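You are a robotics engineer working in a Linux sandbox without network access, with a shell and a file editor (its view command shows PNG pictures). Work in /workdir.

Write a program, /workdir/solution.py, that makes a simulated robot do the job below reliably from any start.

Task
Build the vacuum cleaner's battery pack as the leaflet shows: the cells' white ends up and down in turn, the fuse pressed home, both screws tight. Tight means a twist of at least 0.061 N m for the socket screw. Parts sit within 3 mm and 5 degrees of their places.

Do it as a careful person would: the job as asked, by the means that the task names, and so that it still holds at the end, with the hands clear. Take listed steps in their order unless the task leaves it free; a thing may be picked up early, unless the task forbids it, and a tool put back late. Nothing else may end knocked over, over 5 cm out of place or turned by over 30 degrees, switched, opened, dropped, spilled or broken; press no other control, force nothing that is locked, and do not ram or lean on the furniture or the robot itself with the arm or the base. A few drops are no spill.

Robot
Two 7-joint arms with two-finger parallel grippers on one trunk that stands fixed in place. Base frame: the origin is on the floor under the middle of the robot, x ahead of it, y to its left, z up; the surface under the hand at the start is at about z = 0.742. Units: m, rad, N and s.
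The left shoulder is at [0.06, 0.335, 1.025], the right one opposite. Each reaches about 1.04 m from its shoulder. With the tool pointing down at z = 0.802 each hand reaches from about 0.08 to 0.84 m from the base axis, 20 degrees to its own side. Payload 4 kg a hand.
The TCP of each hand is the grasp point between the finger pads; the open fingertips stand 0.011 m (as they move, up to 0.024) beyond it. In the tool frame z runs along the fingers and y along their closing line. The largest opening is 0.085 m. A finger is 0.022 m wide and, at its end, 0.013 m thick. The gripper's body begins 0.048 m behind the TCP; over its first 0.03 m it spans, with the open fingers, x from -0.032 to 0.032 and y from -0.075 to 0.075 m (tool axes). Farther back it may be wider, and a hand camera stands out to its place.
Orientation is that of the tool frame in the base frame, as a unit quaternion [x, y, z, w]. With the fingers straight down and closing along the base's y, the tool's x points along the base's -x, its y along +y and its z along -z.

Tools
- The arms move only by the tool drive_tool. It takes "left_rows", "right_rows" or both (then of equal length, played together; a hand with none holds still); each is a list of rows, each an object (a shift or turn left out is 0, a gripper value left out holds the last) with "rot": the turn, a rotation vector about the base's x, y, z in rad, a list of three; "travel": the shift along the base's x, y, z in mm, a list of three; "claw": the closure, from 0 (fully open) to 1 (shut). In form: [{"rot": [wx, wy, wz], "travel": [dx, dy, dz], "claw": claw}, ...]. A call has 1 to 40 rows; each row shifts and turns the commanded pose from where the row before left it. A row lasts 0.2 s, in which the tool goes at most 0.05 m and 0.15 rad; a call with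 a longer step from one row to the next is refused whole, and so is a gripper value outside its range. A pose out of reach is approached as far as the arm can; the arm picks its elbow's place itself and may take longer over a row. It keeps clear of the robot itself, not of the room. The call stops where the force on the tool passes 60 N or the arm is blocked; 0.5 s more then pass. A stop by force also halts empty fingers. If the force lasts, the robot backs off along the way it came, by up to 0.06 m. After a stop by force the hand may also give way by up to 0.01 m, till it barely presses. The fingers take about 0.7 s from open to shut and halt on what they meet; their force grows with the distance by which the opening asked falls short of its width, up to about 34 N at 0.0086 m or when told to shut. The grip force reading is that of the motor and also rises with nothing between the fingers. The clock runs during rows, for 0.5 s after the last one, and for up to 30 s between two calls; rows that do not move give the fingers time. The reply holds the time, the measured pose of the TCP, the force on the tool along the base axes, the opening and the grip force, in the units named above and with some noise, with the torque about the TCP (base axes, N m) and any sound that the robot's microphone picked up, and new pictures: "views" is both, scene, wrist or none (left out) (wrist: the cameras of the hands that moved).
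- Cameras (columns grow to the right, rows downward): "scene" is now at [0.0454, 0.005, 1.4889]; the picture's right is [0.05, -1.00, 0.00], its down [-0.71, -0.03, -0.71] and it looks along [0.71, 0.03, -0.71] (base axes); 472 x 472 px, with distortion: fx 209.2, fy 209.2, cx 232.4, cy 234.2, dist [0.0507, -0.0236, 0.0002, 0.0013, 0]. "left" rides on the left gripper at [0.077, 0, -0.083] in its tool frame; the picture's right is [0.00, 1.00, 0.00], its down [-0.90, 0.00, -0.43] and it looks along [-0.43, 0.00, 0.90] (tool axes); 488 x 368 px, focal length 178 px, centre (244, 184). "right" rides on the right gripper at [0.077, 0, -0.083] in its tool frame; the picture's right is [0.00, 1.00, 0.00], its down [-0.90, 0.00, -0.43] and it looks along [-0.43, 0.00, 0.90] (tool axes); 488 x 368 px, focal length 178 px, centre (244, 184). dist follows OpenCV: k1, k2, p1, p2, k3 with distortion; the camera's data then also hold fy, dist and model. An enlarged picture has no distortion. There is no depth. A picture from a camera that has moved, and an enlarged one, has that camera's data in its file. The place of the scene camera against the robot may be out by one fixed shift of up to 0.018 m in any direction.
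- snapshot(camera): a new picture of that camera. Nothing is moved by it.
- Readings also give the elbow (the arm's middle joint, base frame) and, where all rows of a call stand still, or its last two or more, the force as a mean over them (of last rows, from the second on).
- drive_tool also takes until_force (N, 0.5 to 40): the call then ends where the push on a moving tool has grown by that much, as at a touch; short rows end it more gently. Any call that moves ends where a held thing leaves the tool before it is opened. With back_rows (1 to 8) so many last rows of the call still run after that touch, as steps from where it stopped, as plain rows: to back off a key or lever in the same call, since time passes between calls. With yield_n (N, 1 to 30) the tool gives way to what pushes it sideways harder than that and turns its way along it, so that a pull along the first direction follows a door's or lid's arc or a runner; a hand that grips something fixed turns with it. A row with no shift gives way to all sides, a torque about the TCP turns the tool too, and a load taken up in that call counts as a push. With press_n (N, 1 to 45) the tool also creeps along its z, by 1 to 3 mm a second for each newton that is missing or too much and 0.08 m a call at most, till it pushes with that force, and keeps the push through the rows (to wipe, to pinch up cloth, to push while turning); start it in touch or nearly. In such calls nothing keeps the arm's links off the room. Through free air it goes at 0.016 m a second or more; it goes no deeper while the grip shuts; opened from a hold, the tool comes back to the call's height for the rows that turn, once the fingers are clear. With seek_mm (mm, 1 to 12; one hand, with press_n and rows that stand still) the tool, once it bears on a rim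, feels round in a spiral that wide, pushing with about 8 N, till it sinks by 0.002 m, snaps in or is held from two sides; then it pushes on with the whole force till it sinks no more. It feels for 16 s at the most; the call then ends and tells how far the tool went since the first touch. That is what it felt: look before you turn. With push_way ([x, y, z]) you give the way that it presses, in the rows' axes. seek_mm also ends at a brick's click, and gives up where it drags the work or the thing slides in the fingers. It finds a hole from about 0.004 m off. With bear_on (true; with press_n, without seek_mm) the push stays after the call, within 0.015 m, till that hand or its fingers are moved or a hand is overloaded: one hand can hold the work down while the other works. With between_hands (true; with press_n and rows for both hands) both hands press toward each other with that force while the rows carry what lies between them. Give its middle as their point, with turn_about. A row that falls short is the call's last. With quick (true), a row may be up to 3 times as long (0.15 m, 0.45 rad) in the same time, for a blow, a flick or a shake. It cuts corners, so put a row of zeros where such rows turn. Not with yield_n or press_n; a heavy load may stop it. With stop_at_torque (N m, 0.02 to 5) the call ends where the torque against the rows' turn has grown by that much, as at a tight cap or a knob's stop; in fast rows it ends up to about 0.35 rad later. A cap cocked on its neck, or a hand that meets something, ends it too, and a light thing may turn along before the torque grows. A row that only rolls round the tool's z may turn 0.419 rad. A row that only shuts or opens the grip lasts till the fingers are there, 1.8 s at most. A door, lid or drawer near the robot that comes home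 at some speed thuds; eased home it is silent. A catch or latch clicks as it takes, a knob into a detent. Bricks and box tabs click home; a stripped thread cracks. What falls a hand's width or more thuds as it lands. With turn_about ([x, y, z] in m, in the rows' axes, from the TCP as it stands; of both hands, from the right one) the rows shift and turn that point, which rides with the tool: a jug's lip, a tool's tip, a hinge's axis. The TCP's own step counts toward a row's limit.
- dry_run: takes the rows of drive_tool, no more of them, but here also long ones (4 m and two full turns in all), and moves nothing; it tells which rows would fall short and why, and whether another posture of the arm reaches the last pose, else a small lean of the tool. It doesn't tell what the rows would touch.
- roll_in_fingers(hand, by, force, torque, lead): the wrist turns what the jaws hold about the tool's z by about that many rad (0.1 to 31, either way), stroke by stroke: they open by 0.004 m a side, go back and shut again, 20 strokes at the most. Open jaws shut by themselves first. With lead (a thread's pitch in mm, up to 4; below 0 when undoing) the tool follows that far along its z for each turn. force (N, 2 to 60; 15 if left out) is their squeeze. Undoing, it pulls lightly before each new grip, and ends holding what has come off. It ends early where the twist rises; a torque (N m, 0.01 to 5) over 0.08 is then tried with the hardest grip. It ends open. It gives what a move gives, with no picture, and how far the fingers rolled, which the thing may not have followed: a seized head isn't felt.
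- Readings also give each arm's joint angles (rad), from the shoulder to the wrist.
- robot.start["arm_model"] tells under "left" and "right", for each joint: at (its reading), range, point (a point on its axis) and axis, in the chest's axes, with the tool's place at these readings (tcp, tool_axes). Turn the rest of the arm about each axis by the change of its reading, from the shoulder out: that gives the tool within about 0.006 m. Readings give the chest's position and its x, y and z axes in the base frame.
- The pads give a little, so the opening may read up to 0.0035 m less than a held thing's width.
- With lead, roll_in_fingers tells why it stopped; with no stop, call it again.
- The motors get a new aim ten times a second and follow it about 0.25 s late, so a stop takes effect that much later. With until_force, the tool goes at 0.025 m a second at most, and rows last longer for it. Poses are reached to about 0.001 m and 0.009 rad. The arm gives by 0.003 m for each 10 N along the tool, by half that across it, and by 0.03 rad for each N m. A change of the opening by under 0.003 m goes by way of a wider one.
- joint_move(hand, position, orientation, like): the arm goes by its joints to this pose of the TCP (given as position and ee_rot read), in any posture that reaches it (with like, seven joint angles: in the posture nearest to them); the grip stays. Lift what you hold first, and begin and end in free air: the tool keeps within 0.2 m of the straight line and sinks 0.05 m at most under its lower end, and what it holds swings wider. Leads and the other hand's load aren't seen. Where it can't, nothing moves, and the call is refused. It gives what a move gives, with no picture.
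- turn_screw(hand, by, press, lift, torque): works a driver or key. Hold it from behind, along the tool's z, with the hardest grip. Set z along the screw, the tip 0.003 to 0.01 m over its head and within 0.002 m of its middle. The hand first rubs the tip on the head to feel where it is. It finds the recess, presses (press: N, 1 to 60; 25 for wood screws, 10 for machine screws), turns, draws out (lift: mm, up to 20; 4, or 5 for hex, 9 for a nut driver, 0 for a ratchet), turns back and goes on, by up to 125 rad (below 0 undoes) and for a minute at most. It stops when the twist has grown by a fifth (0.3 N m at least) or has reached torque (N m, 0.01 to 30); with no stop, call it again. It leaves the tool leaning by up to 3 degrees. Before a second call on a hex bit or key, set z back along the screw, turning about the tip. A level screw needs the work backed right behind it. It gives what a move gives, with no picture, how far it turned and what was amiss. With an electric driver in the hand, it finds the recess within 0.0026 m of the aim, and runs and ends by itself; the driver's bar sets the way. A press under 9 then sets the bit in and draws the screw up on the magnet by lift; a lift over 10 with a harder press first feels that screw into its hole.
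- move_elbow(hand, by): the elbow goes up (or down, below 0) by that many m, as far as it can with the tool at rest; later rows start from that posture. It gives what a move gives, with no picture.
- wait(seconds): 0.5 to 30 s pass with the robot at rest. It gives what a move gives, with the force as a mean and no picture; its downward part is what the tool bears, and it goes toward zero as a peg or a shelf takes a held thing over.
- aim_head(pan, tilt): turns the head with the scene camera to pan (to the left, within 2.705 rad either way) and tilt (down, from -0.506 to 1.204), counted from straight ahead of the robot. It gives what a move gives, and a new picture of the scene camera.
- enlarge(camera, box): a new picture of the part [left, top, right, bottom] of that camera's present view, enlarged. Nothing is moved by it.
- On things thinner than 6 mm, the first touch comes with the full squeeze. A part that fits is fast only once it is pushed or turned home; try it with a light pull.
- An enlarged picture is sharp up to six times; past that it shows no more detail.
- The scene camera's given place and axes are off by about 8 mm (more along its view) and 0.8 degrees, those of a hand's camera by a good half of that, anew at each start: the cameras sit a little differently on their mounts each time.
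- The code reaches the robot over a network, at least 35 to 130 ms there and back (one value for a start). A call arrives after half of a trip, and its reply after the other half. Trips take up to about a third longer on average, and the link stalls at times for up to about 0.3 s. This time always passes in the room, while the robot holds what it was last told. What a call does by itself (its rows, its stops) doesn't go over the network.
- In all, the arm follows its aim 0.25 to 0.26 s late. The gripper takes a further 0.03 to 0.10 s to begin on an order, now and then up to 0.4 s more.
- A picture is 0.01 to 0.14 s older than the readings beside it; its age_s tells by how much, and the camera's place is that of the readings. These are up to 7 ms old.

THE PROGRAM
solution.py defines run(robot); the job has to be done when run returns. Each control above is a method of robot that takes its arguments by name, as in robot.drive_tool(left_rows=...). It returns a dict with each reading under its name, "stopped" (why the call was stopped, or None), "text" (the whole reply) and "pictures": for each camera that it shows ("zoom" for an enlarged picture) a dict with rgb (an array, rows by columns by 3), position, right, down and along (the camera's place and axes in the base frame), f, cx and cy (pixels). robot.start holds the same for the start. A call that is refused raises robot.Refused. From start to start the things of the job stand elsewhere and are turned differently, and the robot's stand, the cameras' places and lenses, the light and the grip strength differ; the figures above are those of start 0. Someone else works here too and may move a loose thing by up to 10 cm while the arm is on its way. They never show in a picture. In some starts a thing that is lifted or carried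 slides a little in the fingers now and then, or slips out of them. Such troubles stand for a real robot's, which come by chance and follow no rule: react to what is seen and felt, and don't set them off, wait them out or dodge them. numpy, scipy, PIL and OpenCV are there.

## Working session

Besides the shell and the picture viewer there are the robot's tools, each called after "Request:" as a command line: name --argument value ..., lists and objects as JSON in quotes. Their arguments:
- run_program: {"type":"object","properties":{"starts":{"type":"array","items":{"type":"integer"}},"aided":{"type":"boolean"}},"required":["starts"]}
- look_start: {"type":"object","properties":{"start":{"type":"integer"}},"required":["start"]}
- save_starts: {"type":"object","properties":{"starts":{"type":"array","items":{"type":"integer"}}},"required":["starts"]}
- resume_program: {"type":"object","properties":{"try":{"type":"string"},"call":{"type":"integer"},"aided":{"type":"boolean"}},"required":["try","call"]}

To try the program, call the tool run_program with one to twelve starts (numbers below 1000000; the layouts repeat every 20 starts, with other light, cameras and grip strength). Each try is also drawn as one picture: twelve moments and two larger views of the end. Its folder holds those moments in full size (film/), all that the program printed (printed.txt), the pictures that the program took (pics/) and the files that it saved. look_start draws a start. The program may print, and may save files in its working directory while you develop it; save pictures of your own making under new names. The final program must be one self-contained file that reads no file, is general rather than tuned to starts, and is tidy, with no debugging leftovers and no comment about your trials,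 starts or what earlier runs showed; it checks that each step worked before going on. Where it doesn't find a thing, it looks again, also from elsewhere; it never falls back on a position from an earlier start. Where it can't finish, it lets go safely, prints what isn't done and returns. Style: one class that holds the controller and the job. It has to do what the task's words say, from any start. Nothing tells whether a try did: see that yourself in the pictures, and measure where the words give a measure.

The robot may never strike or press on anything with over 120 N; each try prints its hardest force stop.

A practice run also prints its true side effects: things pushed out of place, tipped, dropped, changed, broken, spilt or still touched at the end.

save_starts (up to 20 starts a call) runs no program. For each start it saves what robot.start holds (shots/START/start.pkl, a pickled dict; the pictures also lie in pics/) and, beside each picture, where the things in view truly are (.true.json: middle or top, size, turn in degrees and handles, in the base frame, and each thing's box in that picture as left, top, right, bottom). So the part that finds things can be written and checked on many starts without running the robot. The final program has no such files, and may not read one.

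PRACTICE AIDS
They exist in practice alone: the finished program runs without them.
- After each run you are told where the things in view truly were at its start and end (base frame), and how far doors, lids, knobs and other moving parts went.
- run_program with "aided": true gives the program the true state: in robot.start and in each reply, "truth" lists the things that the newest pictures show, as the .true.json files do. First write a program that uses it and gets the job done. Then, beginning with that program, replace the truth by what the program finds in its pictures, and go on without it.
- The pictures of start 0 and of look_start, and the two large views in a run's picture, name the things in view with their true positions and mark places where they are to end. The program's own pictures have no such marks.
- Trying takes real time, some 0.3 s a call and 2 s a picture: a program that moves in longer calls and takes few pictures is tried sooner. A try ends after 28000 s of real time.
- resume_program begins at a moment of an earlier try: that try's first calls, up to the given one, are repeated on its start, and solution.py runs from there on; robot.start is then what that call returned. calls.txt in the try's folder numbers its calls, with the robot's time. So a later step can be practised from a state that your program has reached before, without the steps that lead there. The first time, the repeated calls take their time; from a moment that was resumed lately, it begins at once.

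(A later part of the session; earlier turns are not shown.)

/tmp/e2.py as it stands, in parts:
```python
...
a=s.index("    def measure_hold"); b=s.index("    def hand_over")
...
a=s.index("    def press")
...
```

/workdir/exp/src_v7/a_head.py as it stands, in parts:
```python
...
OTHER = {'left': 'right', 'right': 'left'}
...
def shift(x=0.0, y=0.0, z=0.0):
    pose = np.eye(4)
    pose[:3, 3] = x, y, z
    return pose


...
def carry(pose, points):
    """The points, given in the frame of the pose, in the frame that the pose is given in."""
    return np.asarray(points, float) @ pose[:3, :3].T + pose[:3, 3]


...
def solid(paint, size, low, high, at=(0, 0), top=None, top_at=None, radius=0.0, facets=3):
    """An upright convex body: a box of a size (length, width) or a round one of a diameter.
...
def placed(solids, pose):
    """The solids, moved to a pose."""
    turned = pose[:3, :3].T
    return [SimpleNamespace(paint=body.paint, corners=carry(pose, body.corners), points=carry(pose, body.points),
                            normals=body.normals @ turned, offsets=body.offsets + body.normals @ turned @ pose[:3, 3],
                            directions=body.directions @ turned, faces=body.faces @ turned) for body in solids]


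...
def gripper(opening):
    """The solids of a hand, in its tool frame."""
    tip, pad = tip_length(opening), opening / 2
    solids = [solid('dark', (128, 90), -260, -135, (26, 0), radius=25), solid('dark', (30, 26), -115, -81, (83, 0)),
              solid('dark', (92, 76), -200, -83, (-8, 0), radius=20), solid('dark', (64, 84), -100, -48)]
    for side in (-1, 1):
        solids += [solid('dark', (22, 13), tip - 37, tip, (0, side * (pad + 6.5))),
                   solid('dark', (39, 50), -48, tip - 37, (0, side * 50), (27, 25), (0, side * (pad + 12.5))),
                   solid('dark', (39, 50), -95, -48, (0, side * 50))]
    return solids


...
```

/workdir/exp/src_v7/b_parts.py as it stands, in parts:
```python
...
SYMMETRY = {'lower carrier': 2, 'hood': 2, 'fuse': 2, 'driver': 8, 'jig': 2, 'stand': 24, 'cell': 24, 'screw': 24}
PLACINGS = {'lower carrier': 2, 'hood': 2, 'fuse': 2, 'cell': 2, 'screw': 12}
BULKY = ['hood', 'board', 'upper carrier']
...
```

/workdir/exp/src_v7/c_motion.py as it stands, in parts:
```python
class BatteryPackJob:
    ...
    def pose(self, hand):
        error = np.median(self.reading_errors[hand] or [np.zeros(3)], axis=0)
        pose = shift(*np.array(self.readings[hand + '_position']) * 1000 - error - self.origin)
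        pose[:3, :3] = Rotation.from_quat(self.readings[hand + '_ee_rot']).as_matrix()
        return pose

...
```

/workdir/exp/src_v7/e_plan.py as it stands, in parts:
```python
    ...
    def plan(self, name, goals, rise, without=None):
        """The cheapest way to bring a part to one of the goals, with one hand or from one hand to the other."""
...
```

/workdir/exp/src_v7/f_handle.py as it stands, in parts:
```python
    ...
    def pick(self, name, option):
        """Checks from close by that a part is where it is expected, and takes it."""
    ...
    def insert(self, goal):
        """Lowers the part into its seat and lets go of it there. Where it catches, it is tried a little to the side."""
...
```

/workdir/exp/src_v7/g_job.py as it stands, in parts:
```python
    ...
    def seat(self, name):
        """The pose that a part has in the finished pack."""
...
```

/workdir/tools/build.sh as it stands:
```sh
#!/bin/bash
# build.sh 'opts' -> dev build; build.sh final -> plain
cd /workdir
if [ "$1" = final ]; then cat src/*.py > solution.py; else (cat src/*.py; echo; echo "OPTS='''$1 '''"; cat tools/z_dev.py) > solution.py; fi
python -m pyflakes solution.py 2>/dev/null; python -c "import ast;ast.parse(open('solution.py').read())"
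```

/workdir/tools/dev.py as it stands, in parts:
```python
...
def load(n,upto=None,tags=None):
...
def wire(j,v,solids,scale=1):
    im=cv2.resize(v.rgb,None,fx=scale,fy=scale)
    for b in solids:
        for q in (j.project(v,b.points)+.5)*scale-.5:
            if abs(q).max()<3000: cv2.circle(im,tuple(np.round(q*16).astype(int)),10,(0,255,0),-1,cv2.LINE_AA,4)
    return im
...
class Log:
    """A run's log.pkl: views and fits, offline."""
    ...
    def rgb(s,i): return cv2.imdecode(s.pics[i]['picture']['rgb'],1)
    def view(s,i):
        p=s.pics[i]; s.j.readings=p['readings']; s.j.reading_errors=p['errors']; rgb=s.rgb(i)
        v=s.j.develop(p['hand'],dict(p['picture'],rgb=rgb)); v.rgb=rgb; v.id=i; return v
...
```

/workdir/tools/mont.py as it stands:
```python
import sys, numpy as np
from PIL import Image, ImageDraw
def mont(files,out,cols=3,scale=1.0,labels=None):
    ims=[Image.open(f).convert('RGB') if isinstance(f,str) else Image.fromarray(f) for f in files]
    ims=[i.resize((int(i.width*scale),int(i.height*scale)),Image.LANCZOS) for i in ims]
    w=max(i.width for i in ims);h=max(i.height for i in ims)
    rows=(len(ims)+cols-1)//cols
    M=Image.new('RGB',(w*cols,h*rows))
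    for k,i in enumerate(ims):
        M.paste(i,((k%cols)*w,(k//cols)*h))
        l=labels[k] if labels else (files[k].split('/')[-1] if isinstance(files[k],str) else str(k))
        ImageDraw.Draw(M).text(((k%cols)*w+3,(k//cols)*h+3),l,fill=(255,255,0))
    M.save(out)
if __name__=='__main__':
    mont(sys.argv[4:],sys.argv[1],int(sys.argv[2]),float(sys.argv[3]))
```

View /workdir/runs/036_start107/film.png

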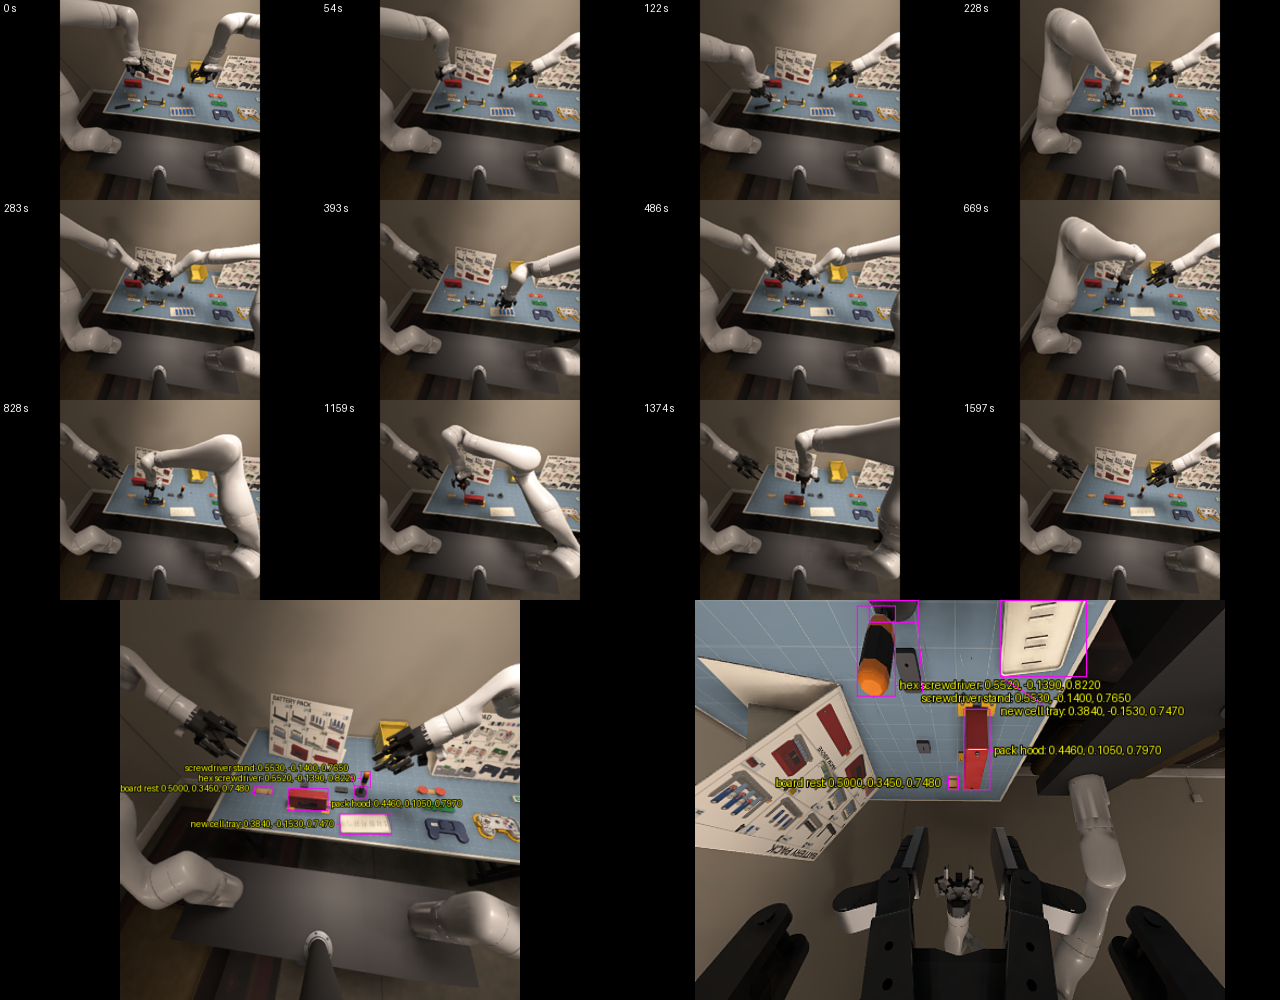

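```bash
cd /workdir; sed -n 1,60p tools/dev.py | cut -c1-220; ls runs/036_start107/pics | head -5; ls runs/036_start107/pics | wc -l
```

```text
"""Offline harness: the job's vision on logged pictures."""
import os; os.environ["OMP_NUM_THREADS"]=os.environ["OPENBLAS_NUM_THREADS"]="1"
import pickle,sys,glob,time,numpy as np,cv2
sys.path.insert(0,'/workdir/tools')
from mont import mont
np.set_printoptions(precision=2,suppress=True,linewidth=200)
src=''.join(open(f).read() for f in sorted(glob.glob('/workdir/src/*.py')))
open('/workdir/tmp/built.py','w').write(src)
exec(compile(src,'/workdir/tmp/built.py','exec'))
TRUTH=pickle.load(open('/workdir/tmp/truth.pkl','rb'))
NAMES={'lower carrier':'lower cell carrier','upper carrier':'upper cell carrier','board':'protection board','hood':'pack hood','base':'pack base','fuse':'pack fuse','screw':'socket screw','driver':'hex screwdriver','cell
def load(n,upto=None,tags=None):
    L=pickle.load(open(f'/workdir/data/{n}.pkl','rb'))
    j=BatteryPackJob(SimpleNamespace(start=L[0][2])); V={}
    V['start']=[j.develop(h,L[0][2]['pictures'][h]) for h in HANDS]
    for v,h in zip(V['start'],HANDS): v.rgb=L[0][2]['pictures'][h]['rgb']
    for t,h,r in L[1:upto]:
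        if tags and t not in tags: continue
        j.readings=r; v=j.develop(h,r['pictures']['zoom']); v.rgb=r['pictures']['zoom']['rgb']; V.setdefault(t,[]).append(v)
    return j,V,L
def true(n,name,k=0):
    t=TRUTH[n]['things'][NAMES[name]][k]; c=np.array(t['centre'])*1000-[0,0,742]; return c,np.radians(t['yaw']),t
def true_base(n):
    c=true(n,'base')[0]; return shift(c[0],c[1]-7,0)@turn(z=-PI/2)
PCOL=dict(mat=(90,120,160),dark=(0,0,0),light=(255,255,255),green=(0,170,0),blue=(0,0,255),tan=(200,150,100),yellow=(255,255,0),red=(255,0,0),orange=(255,128,0))
def painted(v):
    o=sum(v.paints[p][...,None]*np.array(c,np.float32) for p,c in PCOL.items())+(1-sum(v.paints[p] for p in PCOL))[...,None]*np.array([255,0,255])
    return o.clip(0,255).astype(np.uint8)
def mounted(n,upto=None,tags=None):
    j,V,L=load(n,upto,tags); j.mounts=dict(pickle.load(open('/workdir/tmp/mounts.pkl','rb'))[n]); j.places['base']=true_base(n); j.map_corner=true_base(n)[:2,3]+[-150,-470]; return j,V,L
def overlay(j,v,shape,pose,others=[],scale=2,crop=False,img=None):
    im=cv2.resize(v.rgb if img is None else img,None,fx=scale,fy=scale,interpolation=cv2.INTER_CUBIC)
    p,o,a,b=j.outline(v,placed(SHAPES[shape],pose),others+v.hands)
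    if len(p):
        off,cl,_,px=j.edges(v,p,o,a,b,.8); uv=(j.project(v,p)+.5)*scale-.5
        for q,f,c,x in zip(uv,off,cl,px): cv2.circle(im,tuple(np.round(q*16).astype(int)),14,(0,255,0) if c>.5 and abs(f)<.4+.8*x else (255,0,255),-1,cv2.LINE_AA,4)
        if crop:
            c=(uv.min(0)+uv.max(0))/2; r=max(np.ptp(uv,axis=0)/[1.33,1])*.6+10; im=cv2.warpAffine(im,np.array([[184/r,0,244-c[0]*184/r],[0,184/r,184-c[1]*184/r]]),(488,368),flags=cv2.INTER_AREA)
    return im
def wire(j,v,solids,scale=1):
    im=cv2.resize(v.rgb,None,fx=scale,fy=scale)
    for b in solids:
        for q in (j.project(v,b.points)+.5)*scale-.5:
            if abs(q).max()<3000: cv2.circle(im,tuple(np.round(q*16).astype(int)),10,(0,255,0),-1,cv2.LINE_AA,4)
    return im
FLAT=[10,10,.05,.001,.001,.3]
def true_pose(n,name,k=0):
    c,yaw,t=true(n,name,k)
    if name=='base': return true_base(n)
    if name=='fuse': return shift(c[0],c[1],2.5)@turn(z=yaw)@turn(x=PI/2)@shift(z=-9)
    if name=='cell': return shift(*c)@turn(z=yaw+PI/2)@turn(y=PI/2)@shift(z=-32.5)
    return shift(c[0],c[1],8 if name=='driver' else 0)@turn(z=yaw)
def world(n,tags=['survey']):
    j,V,L=mounted(n,tags=tags); j.places['jig']=j.places['base']; j.area=WORK_AREA+j.places['base'][:2,3]
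    for sh in ['hood','board','upper carrier','lower carrier','fuse','driver']: j.places[sh]=true_pose(n,sh)
    j.places['stand']=shift(z=-8)@j.places['driver']; j.places['driver']=j.places['driver']@turn(z=PI/8)
    for k in range(6): j.places[f'cell {k+1}']=true_pose(n,'cell',k)
    for k in range(2): j.places[f'screw {k+1}']=true_pose(n,'screw',k)
    return j,V,L
class Log:
000_left.json
000_left.png
000_right.json
000_right.png
000_scene.json
316
```

```bash
cd /workdir; sed -n 60,100p tools/dev.py | cut -c1-260
```

```text
class Log:
    """A run's log.pkl: views and fits, offline."""
    def __init__(s,run):
        s.dir=glob.glob(f'/workdir/runs/{run}*')[0] if not os.path.isdir(f'/workdir/runs/{run}') else f'/workdir/runs/{run}'
        s.L=pickle.load(open(s.dir+'/log.pkl','rb')); s.fits=s.L['fits']; s.pics=s.L['pics']
        s.j=j=BatteryPackJob(SimpleNamespace(start=s.pics[0]['readings'])); j.hues={h:np.pad(x,(320-len(x))//2) for h,x in s.L['hues'].items()}
        j.places=dict(s.L['places']); j.clutter=s.L['clutter']; j.mounts=dict(s.fits[-1]['mounts']); j.area=WORK_AREA+j.places['base'][:2,3]
    def rgb(s,i): return cv2.imdecode(s.pics[i]['picture']['rgb'],1)
    def view(s,i):
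        p=s.pics[i]; s.j.readings=p['readings']; s.j.reading_errors=p['errors']; rgb=s.rgb(i)
        v=s.j.develop(p['hand'],dict(p['picture'],rgb=rgb)); v.rgb=rgb; v.id=i; return v
    def setup(s,k):
        f=s.fits[k]; s.j.places=dict(f['places']); s.j.mounts=dict(f['mounts']); V=[s.view(i) for i in f['views']]
        me=[n for n,p in f['places'].items() if kind(n)==f['shape'] and np.allclose(p,f['pose'])]
        return f,V,s.j.surroundings(*me)
    def show(s,k,crop=False,pose=None):
        f,V,O=s.setup(k); return [overlay(s.j,v,f['shape'],f['result'] if pose is None else pose,O,scale=2 if crop else 1,crop=crop) for v in V]
```

```bash
cd /workdir/tmp; cat > y2.py <<'EOF'
import sys; sys.path.insert(0,'/workdir/tools')
from dev import *
import os
best=[]
for run in ('036_start107',):
    G=Log(run)
    for i,p in enumerate(G.pics):
        G.j.readings=p['readings']; G.j.reading_errors=p['errors']
        T=G.j.pose(OTHER[p['hand']]); pic=p['picture']
        fr=shift(*pic['position']*1000-G.j.origin); fr[:3,:3]=np.column_stack([pic[a] for a in ('right','down','along')])
        s=carry(inv(fr)@T,[[60,0,-110]])[0]
        if s[2]>30:
            uv=np.array([pic['cx'],pic['cy']])+pic['f']*s[:2]/s[2]
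            if 20<uv[0]<468 and 20<uv[1]<348: best.append((pic['f']/s[2],run,i,carry(inv(T),fr[:3,3])))
best.sort(key=lambda b:-b[0])
for b in best[:12]: print(b)
ims=[]
for b in best[:4]:
    v=G.view(b[2]); ims+=[v.rgb,wire(G.j,v,placed(gripper(40)[:4],G.j.pose(OTHER[v.hand])))]
if ims: cv2.imwrite('a.png',np.vstack([np.hstack(ims[k:k+2]) for k in range(0,len(ims),2)])[...,::-1])
EOF
timeout 200 python y2.py
```

```text
(no output)
```

```bash
cd /workdir/tmp; cat > y2.py <<'EOF'
import sys; sys.path.insert(0,'/workdir/tools')
from dev import *
G=Log('036_start107')
ims=[G.rgb(i) for i in G.fits[92]['views']+G.fits[93]['views']+G.fits[95]['views']]
cv2.imwrite('a.png',np.vstack([np.hstack(ims[k:k+3]) for k in range(0,6,3)])[...,::-1])
EOF
timeout 200 python y2.py; grep -n "^55[0-3]\|^58[2-5]" /workdir/runs/036_start107/calls.txt | cut -c1-600
```

```text
550:550 896.2 s drive_tool
551:551 896.9 s drive_tool
552:552 898.4 s drive_tool
553:553 899.2 s drive_tool
582:582 945.2 s drive_tool
583:583 946.0 s drive_tool
584:584 947.3 s drive_tool
585:585 948.1 s drive_tool
```

View /workdir/tmp/a.png

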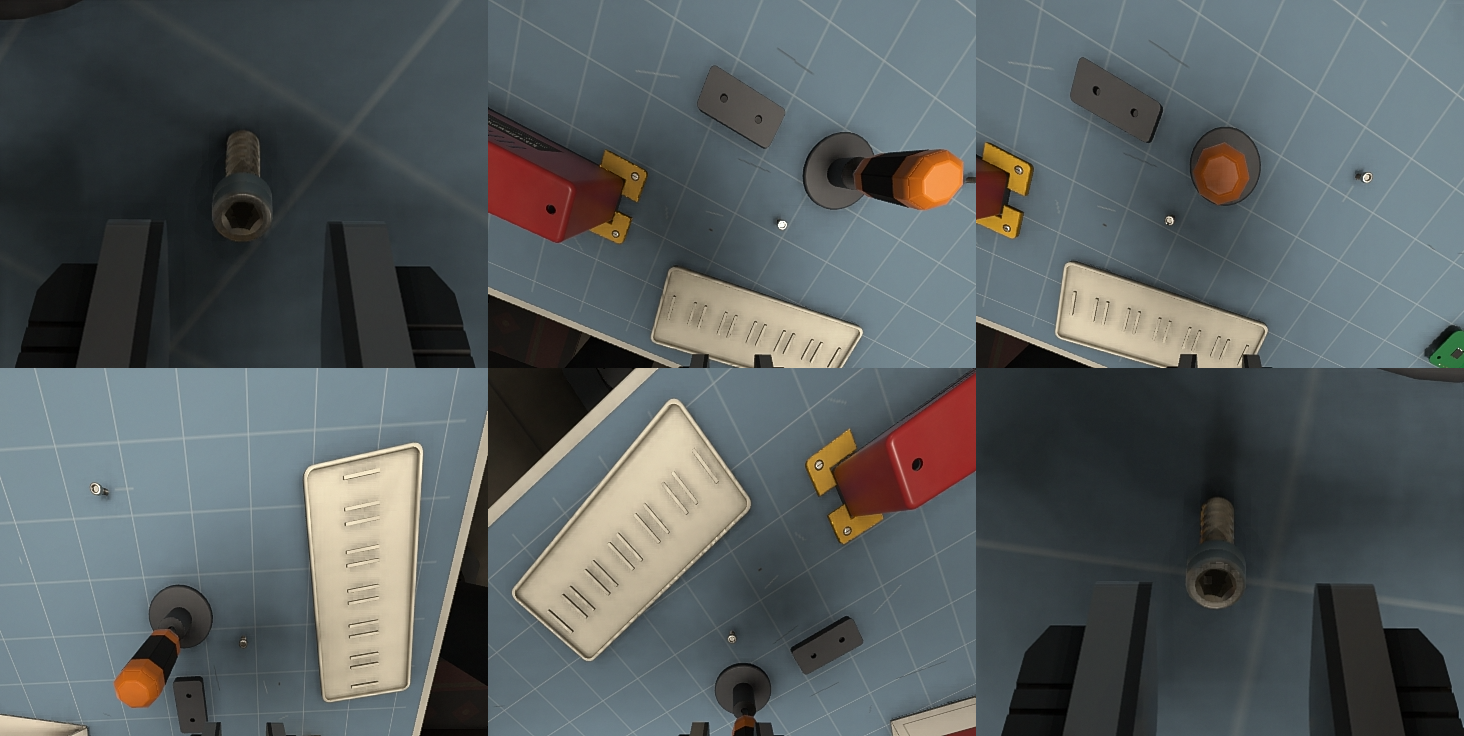

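```bash
cd /workdir/tmp; cat > y3.py <<'EOF'
import os; os.environ["OMP_NUM_THREADS"]="1"
import sys,glob,pickle,numpy as np
src=''.join(open(f).read() for f in sorted(glob.glob('/workdir/src/*.py')))
new=src.replace("solid('dark', (128, 90), -260, -135, (26, 0), radius=25)","solid('dark', (128, 90), -260, -110, (26, 0), radius=25)")
assert new!=src
A={};B={};exec(src,A);exec(new,B)
from types import SimpleNamespace
for run in sys.argv[1:]:
    L=pickle.load(open(f'/workdir/runs/{run}/log.pkl','rb')); seen=set(); out=[]
    for f in L['fits']:
        if f['who']!='pick': continue
        names=[n for n,p in f['places'].items() if A['kind'](n)==f['shape'] and np.allclose(p[:3,3],f['pose'][:3,3])]
        if not names or names[0] in seen or names[0] in('cell 3','cell 5','cell 4'): continue
        name=names[0]; seen.add(name); res=[]
        for M in (A,B):
            j=M['BatteryPackJob'](SimpleNamespace(start=L['pics'][0]['readings'])); j.places=dict(f['places']); j.clutter=L['clutter']; j.area=M['WORK_AREA']+j.places['base'][:2,3]
            P=M['PARTS']; j.done={('install',n) for n in (P[:P.index(name)] if name in P else P)}
            if name=='driver':
                o=M['shift'](*j.places['screw 1'][:2,3],113); p=j.plan(name,[o@w for w in M['ways'](8)],3)
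            else:
                s=j.seat(name); p=j.plan(name,[s@w for w in M['ways'](M['PLACINGS'].get(f['shape'],1))],max(M['FITTING'][f['shape']][0]+5,30))
            res.append((round(p.cost,1),)+((p.pick.hand[0],p.pick.index,p.put.hand[0],p.put.index) if p.cost<1e9 else ()))
        if res[0][1:]!=res[1][1:] or abs(res[0][0]-res[1][0])>1: out.append(f'{name}: {res[0]} -> {res[1]}'.replace('np.float64',''))
    print(run,len(seen),out,flush=True)
EOF
(timeout 500 python y3.py 036_start107 036_start103 036_start115 036_start119 035_start109 > y3a.txt 2>&1 & timeout 500 python y3.py 035_start110 035_start114 035_start156 034_start153 034_start102 034_start164 > y3b.txt 2>&1; wait); cat y3a.txt y3b.txt
```

```text
036_start107 11 ["screw 1: ((9.4), 'r', 40, 'r', 40) -> ((13.2), 'r', 44, 'r', 44)"]
036_start103 11 []
036_start115 11 []
036_start119 11 []
035_start109 11 []
035_start110 11 []
035_start114 11 []
035_start156 11 []
034_start153 11 []
034_start102 11 []
034_start164 11 []
```

```bash
cd /workdir; sed -i "s/solid('dark', (128, 90), -260, -135, (26, 0), radius=25)/solid('dark', (128, 90), -260, -110, (26, 0), radius=25)/" src/a_head.py; tools/build.sh final; cp -r src exp/src_v8; wc solution.py; awk 'length>120' solution.py | wc -l; grep -c "open(\|pickle\|truth" solution.py; OMP_NUM_THREADS=1 python -c "
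import time;t=time.time()
import solution;print('import ok',time.time()-t)"; rm -rf __pycache__
```

```text
 1438  9852 79570 solution.py
0
0
import ok 2.444326877593994
```

Request:
run_program --starts '[201,208,217,218]'

```text
start 201: the program ran to its end; ended at 1523 s after 911 calls; force stops 0; side effects: none; picture: runs/037_start201/film.png
truly, at the start (base frame, m): lower cell carrier middle [0.646, 0.372, 0.748], turned -33.0 degrees; pack cell middle [0.49, -0.137, 0.755], turned -81.0 degrees; pack cell middle [0.495, -0.17, 0.755], turned -81.0 degrees; pack cell middle [0.5, -0.203, 0.755], turned -81.0 degrees; pack cell middle [0.505, -0.235, 0.755], turned -81.0 degrees; pack cell middle [0.51, -0.268, 0.755], turned -81.0 degrees; pack cell middle [0.516, -0.3, 0.755], turned -81.0 degrees; upper cell carrier middle [0.46, 0.29, 0.75], turned 94.0 degrees; protection board middle [0.639, 0.174, 0.747], turned 84.0 degrees; pack hood middle [0.723, 0.202, 0.787], turned 78.0 degrees; pack fuse middle [0.63, -0.052, 0.744], turned -121.0 degrees; socket screw middle [0.466, 0.111, 0.752], turned -21.0 degrees; hex screwdriver middle [0.67, -0.263, 0.823], turned -78.0 degrees; new cell tray middle [0.503, -0.219, 0.747], turned -81.0 degrees; screwdriver stand middle [0.671, -0.264, 0.765], turned -78.0 degrees; screw block middle [0.655, -0.145, 0.748], turned -90.0 degrees
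truly, at the end (base frame, m): lower cell carrier middle [0.546, 0.005, 0.752], turned -90.0 degrees; pack cell middle [0.546, 0.057, 0.781], turned -1.0 degrees; pack cell middle [0.546, 0.015, 0.781], turned 0.0 degrees; pack cell middle [0.546, -0.027, 0.781], turned 0.0 degrees; pack cell middle [0.546, 0.036, 0.781], turned 180.0 degrees; pack cell middle [0.546, -0.006, 0.781], turned 180.0 degrees; pack cell middle [0.546, -0.048, 0.781], turned 179.0 degrees; upper cell carrier middle [0.546, 0.004, 0.815], turned -90.0 degrees; protection board middle [0.546, 0.005, 0.821], turned -90.0 degrees; pack hood middle [0.545, 0.005, 0.797], turned 90.0 degrees; pack fuse middle [0.546, 0.018, 0.828], turned -90.0 degrees; hex screwdriver middle [0.672, -0.265, 0.822], turned -77.0 degrees; board rest middle [0.6, 0.245, 0.748], turned -90.0 degrees; screwdriver stand middle [0.671, -0.264, 0.765], turned -78.0 degrees; new cell tray middle [0.503, -0.219, 0.747], turned -81.0 degrees; screw block middle [0.655, -0.145, 0.748], turned -90.0 degrees
The battery pack is built.

start 208: the program ran to its end; ended at 1650 s after 1051 calls; force stops 0; side effects: none; picture: runs/037_start208/film.png
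truly, at the start (base frame, m): lower cell carrier middle [0.393, 0.296, 0.748], turned -91.0 degrees; pack cell middle [0.479, -0.151, 0.755], turned -90.0 degrees; pack cell middle [0.479, -0.184, 0.755], turned -90.0 degrees; pack cell middle [0.479, -0.217, 0.755], turned -90.0 degrees; pack cell middle [0.479, -0.25, 0.755], turned -90.0 degrees; pack cell middle [0.479, -0.283, 0.755], turned -90.0 degrees; pack cell middle [0.479, -0.316, 0.755], turned -90.0 degrees; upper cell carrier middle [0.402, 0.028, 0.75], turned -116.0 degrees; protection board middle [0.501, 0.288, 0.747], turned 96.0 degrees; pack hood middle [0.643, 0.309, 0.787], turned -81.0 degrees; pack fuse middle [0.676, 0.189, 0.744], turned 62.0 degrees; socket screw middle [0.392, -0.083, 0.752], turned 54.0 degrees; hex screwdriver middle [0.682, -0.105, 0.823], turned -77.0 degrees; new cell tray middle [0.479, -0.234, 0.747], turned -90.0 degrees; pack base middle [0.495, 0.062, 0.79], turned -90.0 degrees; screw block middle [0.605, -0.095, 0.748], turned -90.0 degrees
truly, at the end (base frame, m): lower cell carrier middle [0.496, 0.055, 0.752], turned -90.0 degrees; pack cell middle [0.496, 0.108, 0.781], turned 0.0 degrees; pack cell middle [0.496, 0.066, 0.781], turned 2.0 degrees; pack cell middle [0.496, 0.024, 0.781], turned 0.0 degrees; pack cell middle [0.497, 0.087, 0.781], turned -180.0 degrees; pack cell middle [0.496, 0.045, 0.781], turned -179.0 degrees; pack cell middle [0.496, 0.003, 0.781], turned -180.0 degrees; upper cell carrier middle [0.496, 0.056, 0.815], turned -90.0 degrees; protection board middle [0.496, 0.056, 0.821], turned -90.0 degrees; pack hood middle [0.496, 0.055, 0.797], turned -90.0 degrees; pack fuse middle [0.496, 0.07, 0.828], turned -90.0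 degrees; hex screwdriver middle [0.681, -0.104, 0.822], turned -77.0 degrees; board rest middle [0.55, 0.295, 0.748], turned -90.0 degrees; new cell tray middle [0.479, -0.234, 0.747], turned -90.0 degrees; screw block middle [0.605, -0.095, 0.748], turned -90.0 degrees; screwdriver stand middle [0.683, -0.106, 0.765], turned -77.0 degrees
Setback in install board: the board does not go into its place
The battery pack is built.

start 217: the program ran to its end; ended at 1574 s after 903 calls; force stops 0; side effects: none; picture: runs/037_start217/film.png
truly, at the start (base frame, m): lower cell carrier middle [0.307, 0.09, 0.748], turned -46.0 degrees; pack cell middle [0.371, -0.202, 0.755], turned -76.0 degrees; pack cell middle [0.379, -0.235, 0.755], turned -76.0 degrees; pack cell middle [0.387, -0.267, 0.755], turned -76.0 degrees; pack cell middle [0.395, -0.299, 0.755], turned -76.0 degrees; pack cell middle [0.402, -0.331, 0.755], turned -76.0 degrees; pack cell middle [0.41, -0.363, 0.755], turned -76.0 degrees; upper cell carrier middle [0.343, 0.313, 0.75], turned 174.0 degrees; protection board middle [0.58, 0.046, 0.747], turned 89.0 degrees; pack hood middle [0.568, 0.275, 0.787], turned 115.0 degrees; pack fuse middle [0.287, 0.199, 0.744], turned 103.0 degrees; socket screw middle [0.304, -0.016, 0.752], turned -173.0 degrees; hex screwdriver middle [0.538, -0.229, 0.823], turned -70.0 degrees; board rest middle [0.45, 0.245, 0.748], turned -90.0 degrees; screw block middle [0.505, -0.145, 0.748], turned -90.0 degrees; pack base middle [0.395, 0.012, 0.79], turned -90.0 degrees
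truly, at the end (base frame, m): lower cell carrier middle [0.396, 0.005, 0.752], turned 90.0 degrees; pack cell middle [0.396, 0.057, 0.781], turned 1.0 degrees; pack cell middle [0.396, 0.015, 0.781], turned 0.0 degrees; pack cell middle [0.396, -0.027, 0.781], turned 0.0 degrees; pack cell middle [0.396, 0.036, 0.781], turned 180.0 degrees; pack cell middle [0.396, -0.006, 0.781], turned -180.0 degrees; pack cell middle [0.397, -0.047, 0.781], turned 177.0 degrees; upper cell carrier middle [0.397, 0.005, 0.815], turned -90.0 degrees; protection board middle [0.397, 0.005, 0.821], turned -90.0 degrees; pack hood middle [0.395, 0.005, 0.797], turned 90.0 degrees; pack fuse middle [0.397, 0.019, 0.828], turned -90.0 degrees; socket screw middle [0.396, -0.069, 0.836], turned 101.0 degrees; hex screwdriver middle [0.54, -0.23, 0.822], turned -69.0 degrees; board rest middle [0.45, 0.245, 0.748], turned -90.0 degrees; new cell tray middle [0.391, -0.283, 0.747], turned -76.0 degrees; screwdriver stand middle [0.54, -0.23, 0.765], turned -70.0 degrees
Setback in install lower carrier: the lower carrier does not lie in the fingers as it should
The battery pack is built.

start 218: the program ran to its end; ended at 1115 s after 545 calls; force stops 0; side effects: pk screw0 is still touched; picture: runs/037_start218/film.png
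truly, at the start (base frame, m): lower cell carrier middle [0.549, 0.328, 0.748], turned -103.0 degrees; pack cell middle [0.391, -0.082, 0.755], turned -87.0 degrees; pack cell middle [0.393, -0.115, 0.755], turned -87.0 degrees; pack cell middle [0.395, -0.148, 0.755], turned -87.0 degrees; pack cell middle [0.396, -0.181, 0.755], turned -87.0 degrees; pack cell middle [0.398, -0.214, 0.755], turned -87.0 degrees; pack cell middle [0.4, -0.247, 0.755], turned -87.0 degrees; upper cell carrier middle [0.374, 0.257, 0.75], turned -121.0 degrees; protection board middle [0.57, 0.205, 0.747], turned 122.0 degrees; pack hood middle [0.65, 0.382, 0.787], turned -66.0 degrees; pack fuse middle [0.384, 0.028, 0.744], turned 82.0 degrees; socket screw middle [0.331, 0.073, 0.752], turned -152.0 degrees; socket screw middle [0.538, -0.208, 0.752], turned 137.0 degrees; hex screwdriver middle [0.607, -0.2, 0.823], turned -87.0 degrees; board rest middle [0.5, 0.295, 0.748], turned -90.0 degrees; fuse block middle [0.565, 0.095, 0.747], turned -90.0 degrees
truly, at the end (base frame, m): lower cell carrier middle [0.438, 0.055, 0.764], turned -90.0 degrees; pack cell middle [0.407, 0.107, 0.758], turned -180.0 degrees; pack cell middle [0.407, 0.065, 0.758], turned -180.0 degrees; pack cell middle [0.403, 0.025, 0.759], turned 173.0 degrees; pack cell middle [0.407, 0.086, 0.758], turned 0.0 degrees; pack cell middle [0.405, 0.045, 0.758], turned 0.0 degrees; pack cell middle [0.396, 0.002, 0.756], turned 0.0 degrees; upper cell carrier middle [0.221, 0.051, 0.054], turned 77.0 degrees; protection board middle [0.482, 0.053, 0.747], turned -89.0 degrees; pack hood middle [0.65, 0.382, 0.787], turned -66.0 degrees; pack fuse middle [0.383, 0.028, 0.744], turned 81.0 degrees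; socket screw middle [-0.021, 0.108, 0.143], turned 34.0 degrees; socket screw middle [0.538, -0.208, 0.752], turned 137.0 degrees; hex screwdriver middle [0.607, -0.2, 0.823], turned -87.0 degrees; board rest middle [0.5, 0.295, 0.748], turned -90.0 degrees; new cell tray middle [0.395, -0.165, 0.747], turned -87.0 degrees
Setback in install board: the board has slipped out of the left hand
Setback in install board: something is in the way to the board
Setback in install board: something is in the way to the board
Setback in install board: something is in the way to the board
Setback in install board: something is in the way to the board
Setback in install board: the left hand does not get to its place
Not done: install board, install fuse, install hood, install screw 1, install screw 2, tighten screw 1, tighten screw 2, stow driver
```

View /workdir/runs/037_start218/film.png

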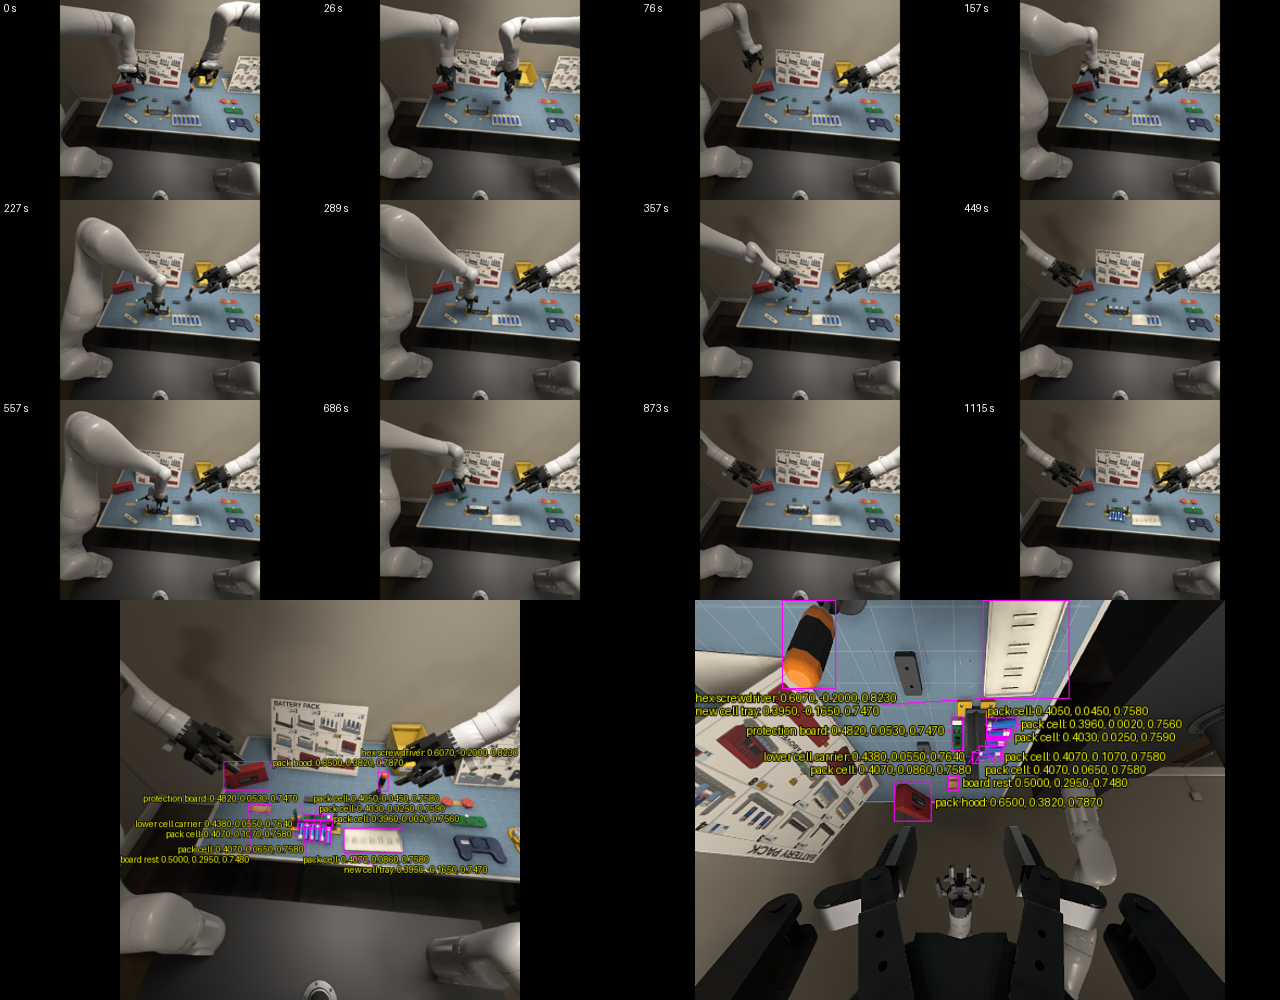

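```bash
cd /workdir; ls runs/037_start218/film; ls runs/037_start218/pics | tr '\n' ' ' | cut -c1-200; ls runs/037_start218/pics/*.png | wc -l; sed -n 380,545p runs/037_start218/calls.txt | awk '{printf "%s %s %s | ", $1,$2,substr($4,1,5)}'; echo; cat runs/037_start218/pics/$(ls runs/037_start218/pics | grep json | tail -1)
```

```text
00_0s.png
01_26s.png
02_76s.png
03_157s.png
04_227s.png
05_289s.png
06_357s.png
07_449s.png
08_557s.png
09_686s.png
10_873s.png
11_1115s.png
000_left.json 000_left.png 000_right.json 000_right.png 000_scene.json 000_scene.png 004_zoom.json 004_zoom.png 005_zoom.json 005_zoom.png 009_zoom.json 009_zoom.png 010_zoom.json 010_zoom.png 014_zoo
107
380 667.2 drive | 381 668.6 drive | 382 669.8 drive | 383 671.2 drive | 384 672.4 drive | 385 675.2 drive | 386 676.4 drive | 387 677.4 drive | 388 678.8 drive | 389 679.8 wait | 390 679.9 enlar | 391 680.2 enlar | 392 686.2 drive | 393 689.6 drive | 394 690.7 wait | 395 690.7 enlar | 396 691.9 drive | 397 692.7 drive | 398 693.5 drive | 399 694.3 drive | 400 695.1 drive | 401 696.1 drive | 402 696.9 drive | 403 697.6 drive | 404 698.4 drive | 405 699.6 drive | 406 701.0 drive | 407 706.7 drive | 408 707.7 drive | 409 708.9 drive | 410 709.7 drive | 411 710.9 drive | 412 715.1 drive | 413 716.2 wait | 414 716.3 enlar | 415 718.2 drive | 416 719.3 wait | 417 719.3 enlar | 418 743.2 drive | 419 744.2 wait | 420 744.3 enlar | 421 752.0 drive | 422 753.1 wait | 423 753.1 enlar | 424 756.1 drive | 425 761.1 drive | 426 763.5 drive | 427 764.6 wait | 428 764.6 enlar | 429 765.0 enlar | 430 772.3 drive | 431 775.9 drive | 432 776.7 drive | 433 777.9 drive | 434 778.7 drive | 435 779.9 drive | 436 782.9 drive | 437 787.2 drive | 438 788.3 wait | 439 788.4 enlar | 440 790.3 drive | 441 791.4 wait | 442 791.5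 enlar | 443 815.8 drive | 444 816.8 wait | 445 816.9 enlar | 446 824.6 drive | 447 825.7 wait | 448 825.8 enlar | 449 858.0 drive | 450 863.1 drive | 451 864.8 drive | 452 865.9 wait | 453 866.0 enlar | 454 866.3 enlar | 455 872.8 drive | 456 879.1 drive | 457 882.6 drive | 458 883.4 drive | 459 884.6 drive | 460 885.3 drive | 461 886.5 drive | 462 889.6 drive | 463 890.6 wait | 464 890.7 enlar | 465 892.5 drive | 466 893.5 wait | 467 893.6 enlar | 468 918.4 drive | 469 919.4 wait | 470 919.5 enlar | 471 927.2 drive | 472 928.3 wait | 473 928.4 enlar | 474 931.7 drive | 475 936.7 drive | 476 937.9 drive | 477 939.0 wait | 478 939.1 enlar | 479 939.4 enlar | 480 943.4 drive | 481 946.9 drive | 482 947.7 drive | 483 948.9 drive | 484 949.6 drive | 485 950.8 drive | 486 957.1 drive | 487 961.4 drive | 488 962.5 wait | 489 962.5 enlar | 490 964.5 drive | 491 965.5 wait | 492 965.6 enlar | 493 990.4 drive | 494 991.5 wait | 495 991.6 enlar | 496 999.4 drive | 497 1000.5 wait | 498 1000.6 enlar | 499 1003.8 drive | 500 1008.8 drive | 501 1010.4 drive | 502 1011.5 wait | 503 1011.6 enlar | 504 1011.9 enlar | 505 1018.9 drive | 506 1021.6 drive | 507 1024.9 drive | 508 1025.7 drive | 509 1026.9 drive | 510 1027.7 drive | 511 1028.8 drive | 512 1033.5 drive | 513 1034.6 wait | 514 1034.7 enlar | 515 1036.4 drive | 516 1037.5 wait | 517 1037.5 enlar | 518 1065.8 drive | 519 1066.9 wait | 520 1066.9 enlar | 521 1074.6 drive | 522 1075.7 wait | 523 1075.8 enlar | 524 1078.6 drive | 525 1083.8 drive | 526 1084.9 drive | 527 1086.0 wait | 528 1086.1 enlar | 529 1086.4 enlar | 530 1092.8 drive | 531 1095.6 drive | 532 1098.6 drive | 533 1099.7 wait | 534 1099.7 enlar | 535 1101.0 drive | 536 1102.3 drive | 537 1103.1 drive | 538 1104.0 drive | 539 1104.8 drive | 540 1106.5 drive | 541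 1108.2 drive | 542 1109.0 drive | 543 1110.1 drive | 544 1113.4 drive | 545 1114.8 drive | 
{"position": [0.5041, 0.1224, 0.8992], "right": [0.9998, 0.0168, -0.0063], "down": [0.0178, -0.9626, 0.2704], "along": [-0.0015, -0.2705, -0.9627], "f": 459.3, "cx": 253.0, "cy": 128.7, "age_s": 0.036}
```

```bash
cd /workdir/runs/037_start218/pics; ls *_zoom.png | tail -36 | tr '\n' ' '; python - <<'EOF'
import cv2,glob,numpy as np,json
fs=sorted(glob.glob('*_zoom.png'))[-34:]
ims=[]
for f in fs:
    im=cv2.resize(cv2.imread(f),(305,230),interpolation=cv2.INTER_AREA); cv2.putText(im,f[:3],(3,15),0,.5,(0,255,255),1); ims.append(im)
    d=json.load(open(f[:-3]+'json')); print(f[:3],d['position'],d['along'])
while len(ims)%5: ims.append(ims[0]*0)
cv2.imwrite('/workdir/tmp/a.png',np.vstack([np.hstack(ims[k:k+5]) for k in range(0,len(ims),5)]))
EOF
```

```text
408_zoom.png 409_zoom.png 425_zoom.png 426_zoom.png 431_zoom.png 450_zoom.png 453_zoom.png 457_zoom.png 460_zoom.png 465_zoom.png 466_zoom.png 477_zoom.png 480_zoom.png 483_zoom.png 487_zoom.png 492_zoom.png 493_zoom.png 504_zoom.png 507_zoom.png 511_zoom.png 514_zoom.png 519_zoom.png 520_zoom.png 530_zoom.png 533_zoom.png 537_zoom.png 540_zoom.png 545_zoom.png 546_zoom.png 556_zoom.png 559_zoom.png 563_zoom.png 566_zoom.png 571_zoom.png 572_zoom.png 577_zoom.png 425 [0.3878, 0.134, 0.9912] [-0.0068, -0.4275, -0.904]
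426 [0.4759, -0.3019, 1.0408] [-0.0036, 0.9308, -0.3656]
431 [0.6176, 0.1275, 0.8726] [-0.226, 0.3714, -0.9005]
450 [0.5647, 0.0759, 1.0231] [-0.3652, 0.2283, -0.9026]
453 [0.5172, -0.0018, 1.0241] [-0.3651, 0.2285, -0.9025]
457 [0.4272, 0.02, 1.0219] [0.3812, 0.2052, -0.9014]
460 [0.507, 0.1446, 1.0233] [-0.0106, -0.4286, -0.9034]
465 [0.4761, 0.4143, 1.0419] [-0.0046, -0.9288, -0.3705]
466 [0.4406, 0.1104, 0.993] [-0.2975, -0.2969, -0.9074]
477 [0.5636, 0.0751, 1.0235] [-0.3612, 0.2296, -0.9037]
480 [0.5159, -0.0018, 1.0219] [-0.3705, 0.2274, -0.9005]
483 [0.4268, 0.0199, 1.0243] [0.3783, 0.2052, -0.9026]
487 [0.506, 0.1455, 1.0228] [-0.009, -0.4283, -0.9036]
492 [0.4754, 0.4117, 1.0403] [-0.0017, -0.93, -0.3676]
493 [0.4414, 0.1105, 0.9919] [-0.3003, -0.3016, -0.9049]
504 [0.5618, 0.0756, 1.0229] [-0.3645, 0.2291, -0.9026]
507 [0.5152, -0.0022, 1.0227] [-0.3646, 0.2294, -0.9024]
511 [0.4266, 0.0194, 1.0236] [0.3811, 0.2001, -0.9026]
514 [0.5056, 0.1441, 1.023] [-0.0022, -0.4295, -0.903]
519 [0.4755, 0.4143, 1.0407] [-0.0007, -0.9291, -0.3696]
520 [0.4421, 0.1125, 0.993] [-0.2971, -0.3038, -0.9052]
530 [0.5637, 0.0767, 1.0224] [-0.3634, 0.2254, -0.9039]
533 [0.515, -0.0021, 1.0231] [-0.3634, 0.2319, -0.9023]
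537 [0.4262, 0.0189, 1.0231] [0.3819, 0.2035, -0.9015]
540 [0.5063, 0.1444, 1.023] [-0.01, -0.4279, -0.9038]
545 [0.4751, 0.4135, 1.0415] [0.0008, -0.9284, -0.3715]
546 [0.4426, 0.1112, 0.9928] [-0.3034, -0.3007, -0.9042]
556 [0.5622, 0.0739, 1.024] [-0.3616, 0.2229, -0.9052]
559 [0.5159, -0.0017, 1.0231] [-0.3623, 0.2309, -0.903]
563 [0.4256, 0.0175, 1.0229] [0.3813, 0.2062, -0.9013]
566 [0.5047, 0.1466, 1.0229] [-0.007, -0.4302, -0.9027]
571 [0.4756, 0.4136, 1.0407] [0.0024, -0.9281, -0.3724]
572 [0.4414, 0.1117, 0.9921] [-0.2997, -0.302, -0.9049]
577 [0.5041, 0.1224, 0.8992] [-0.0015, -0.2705, -0.9627]
```

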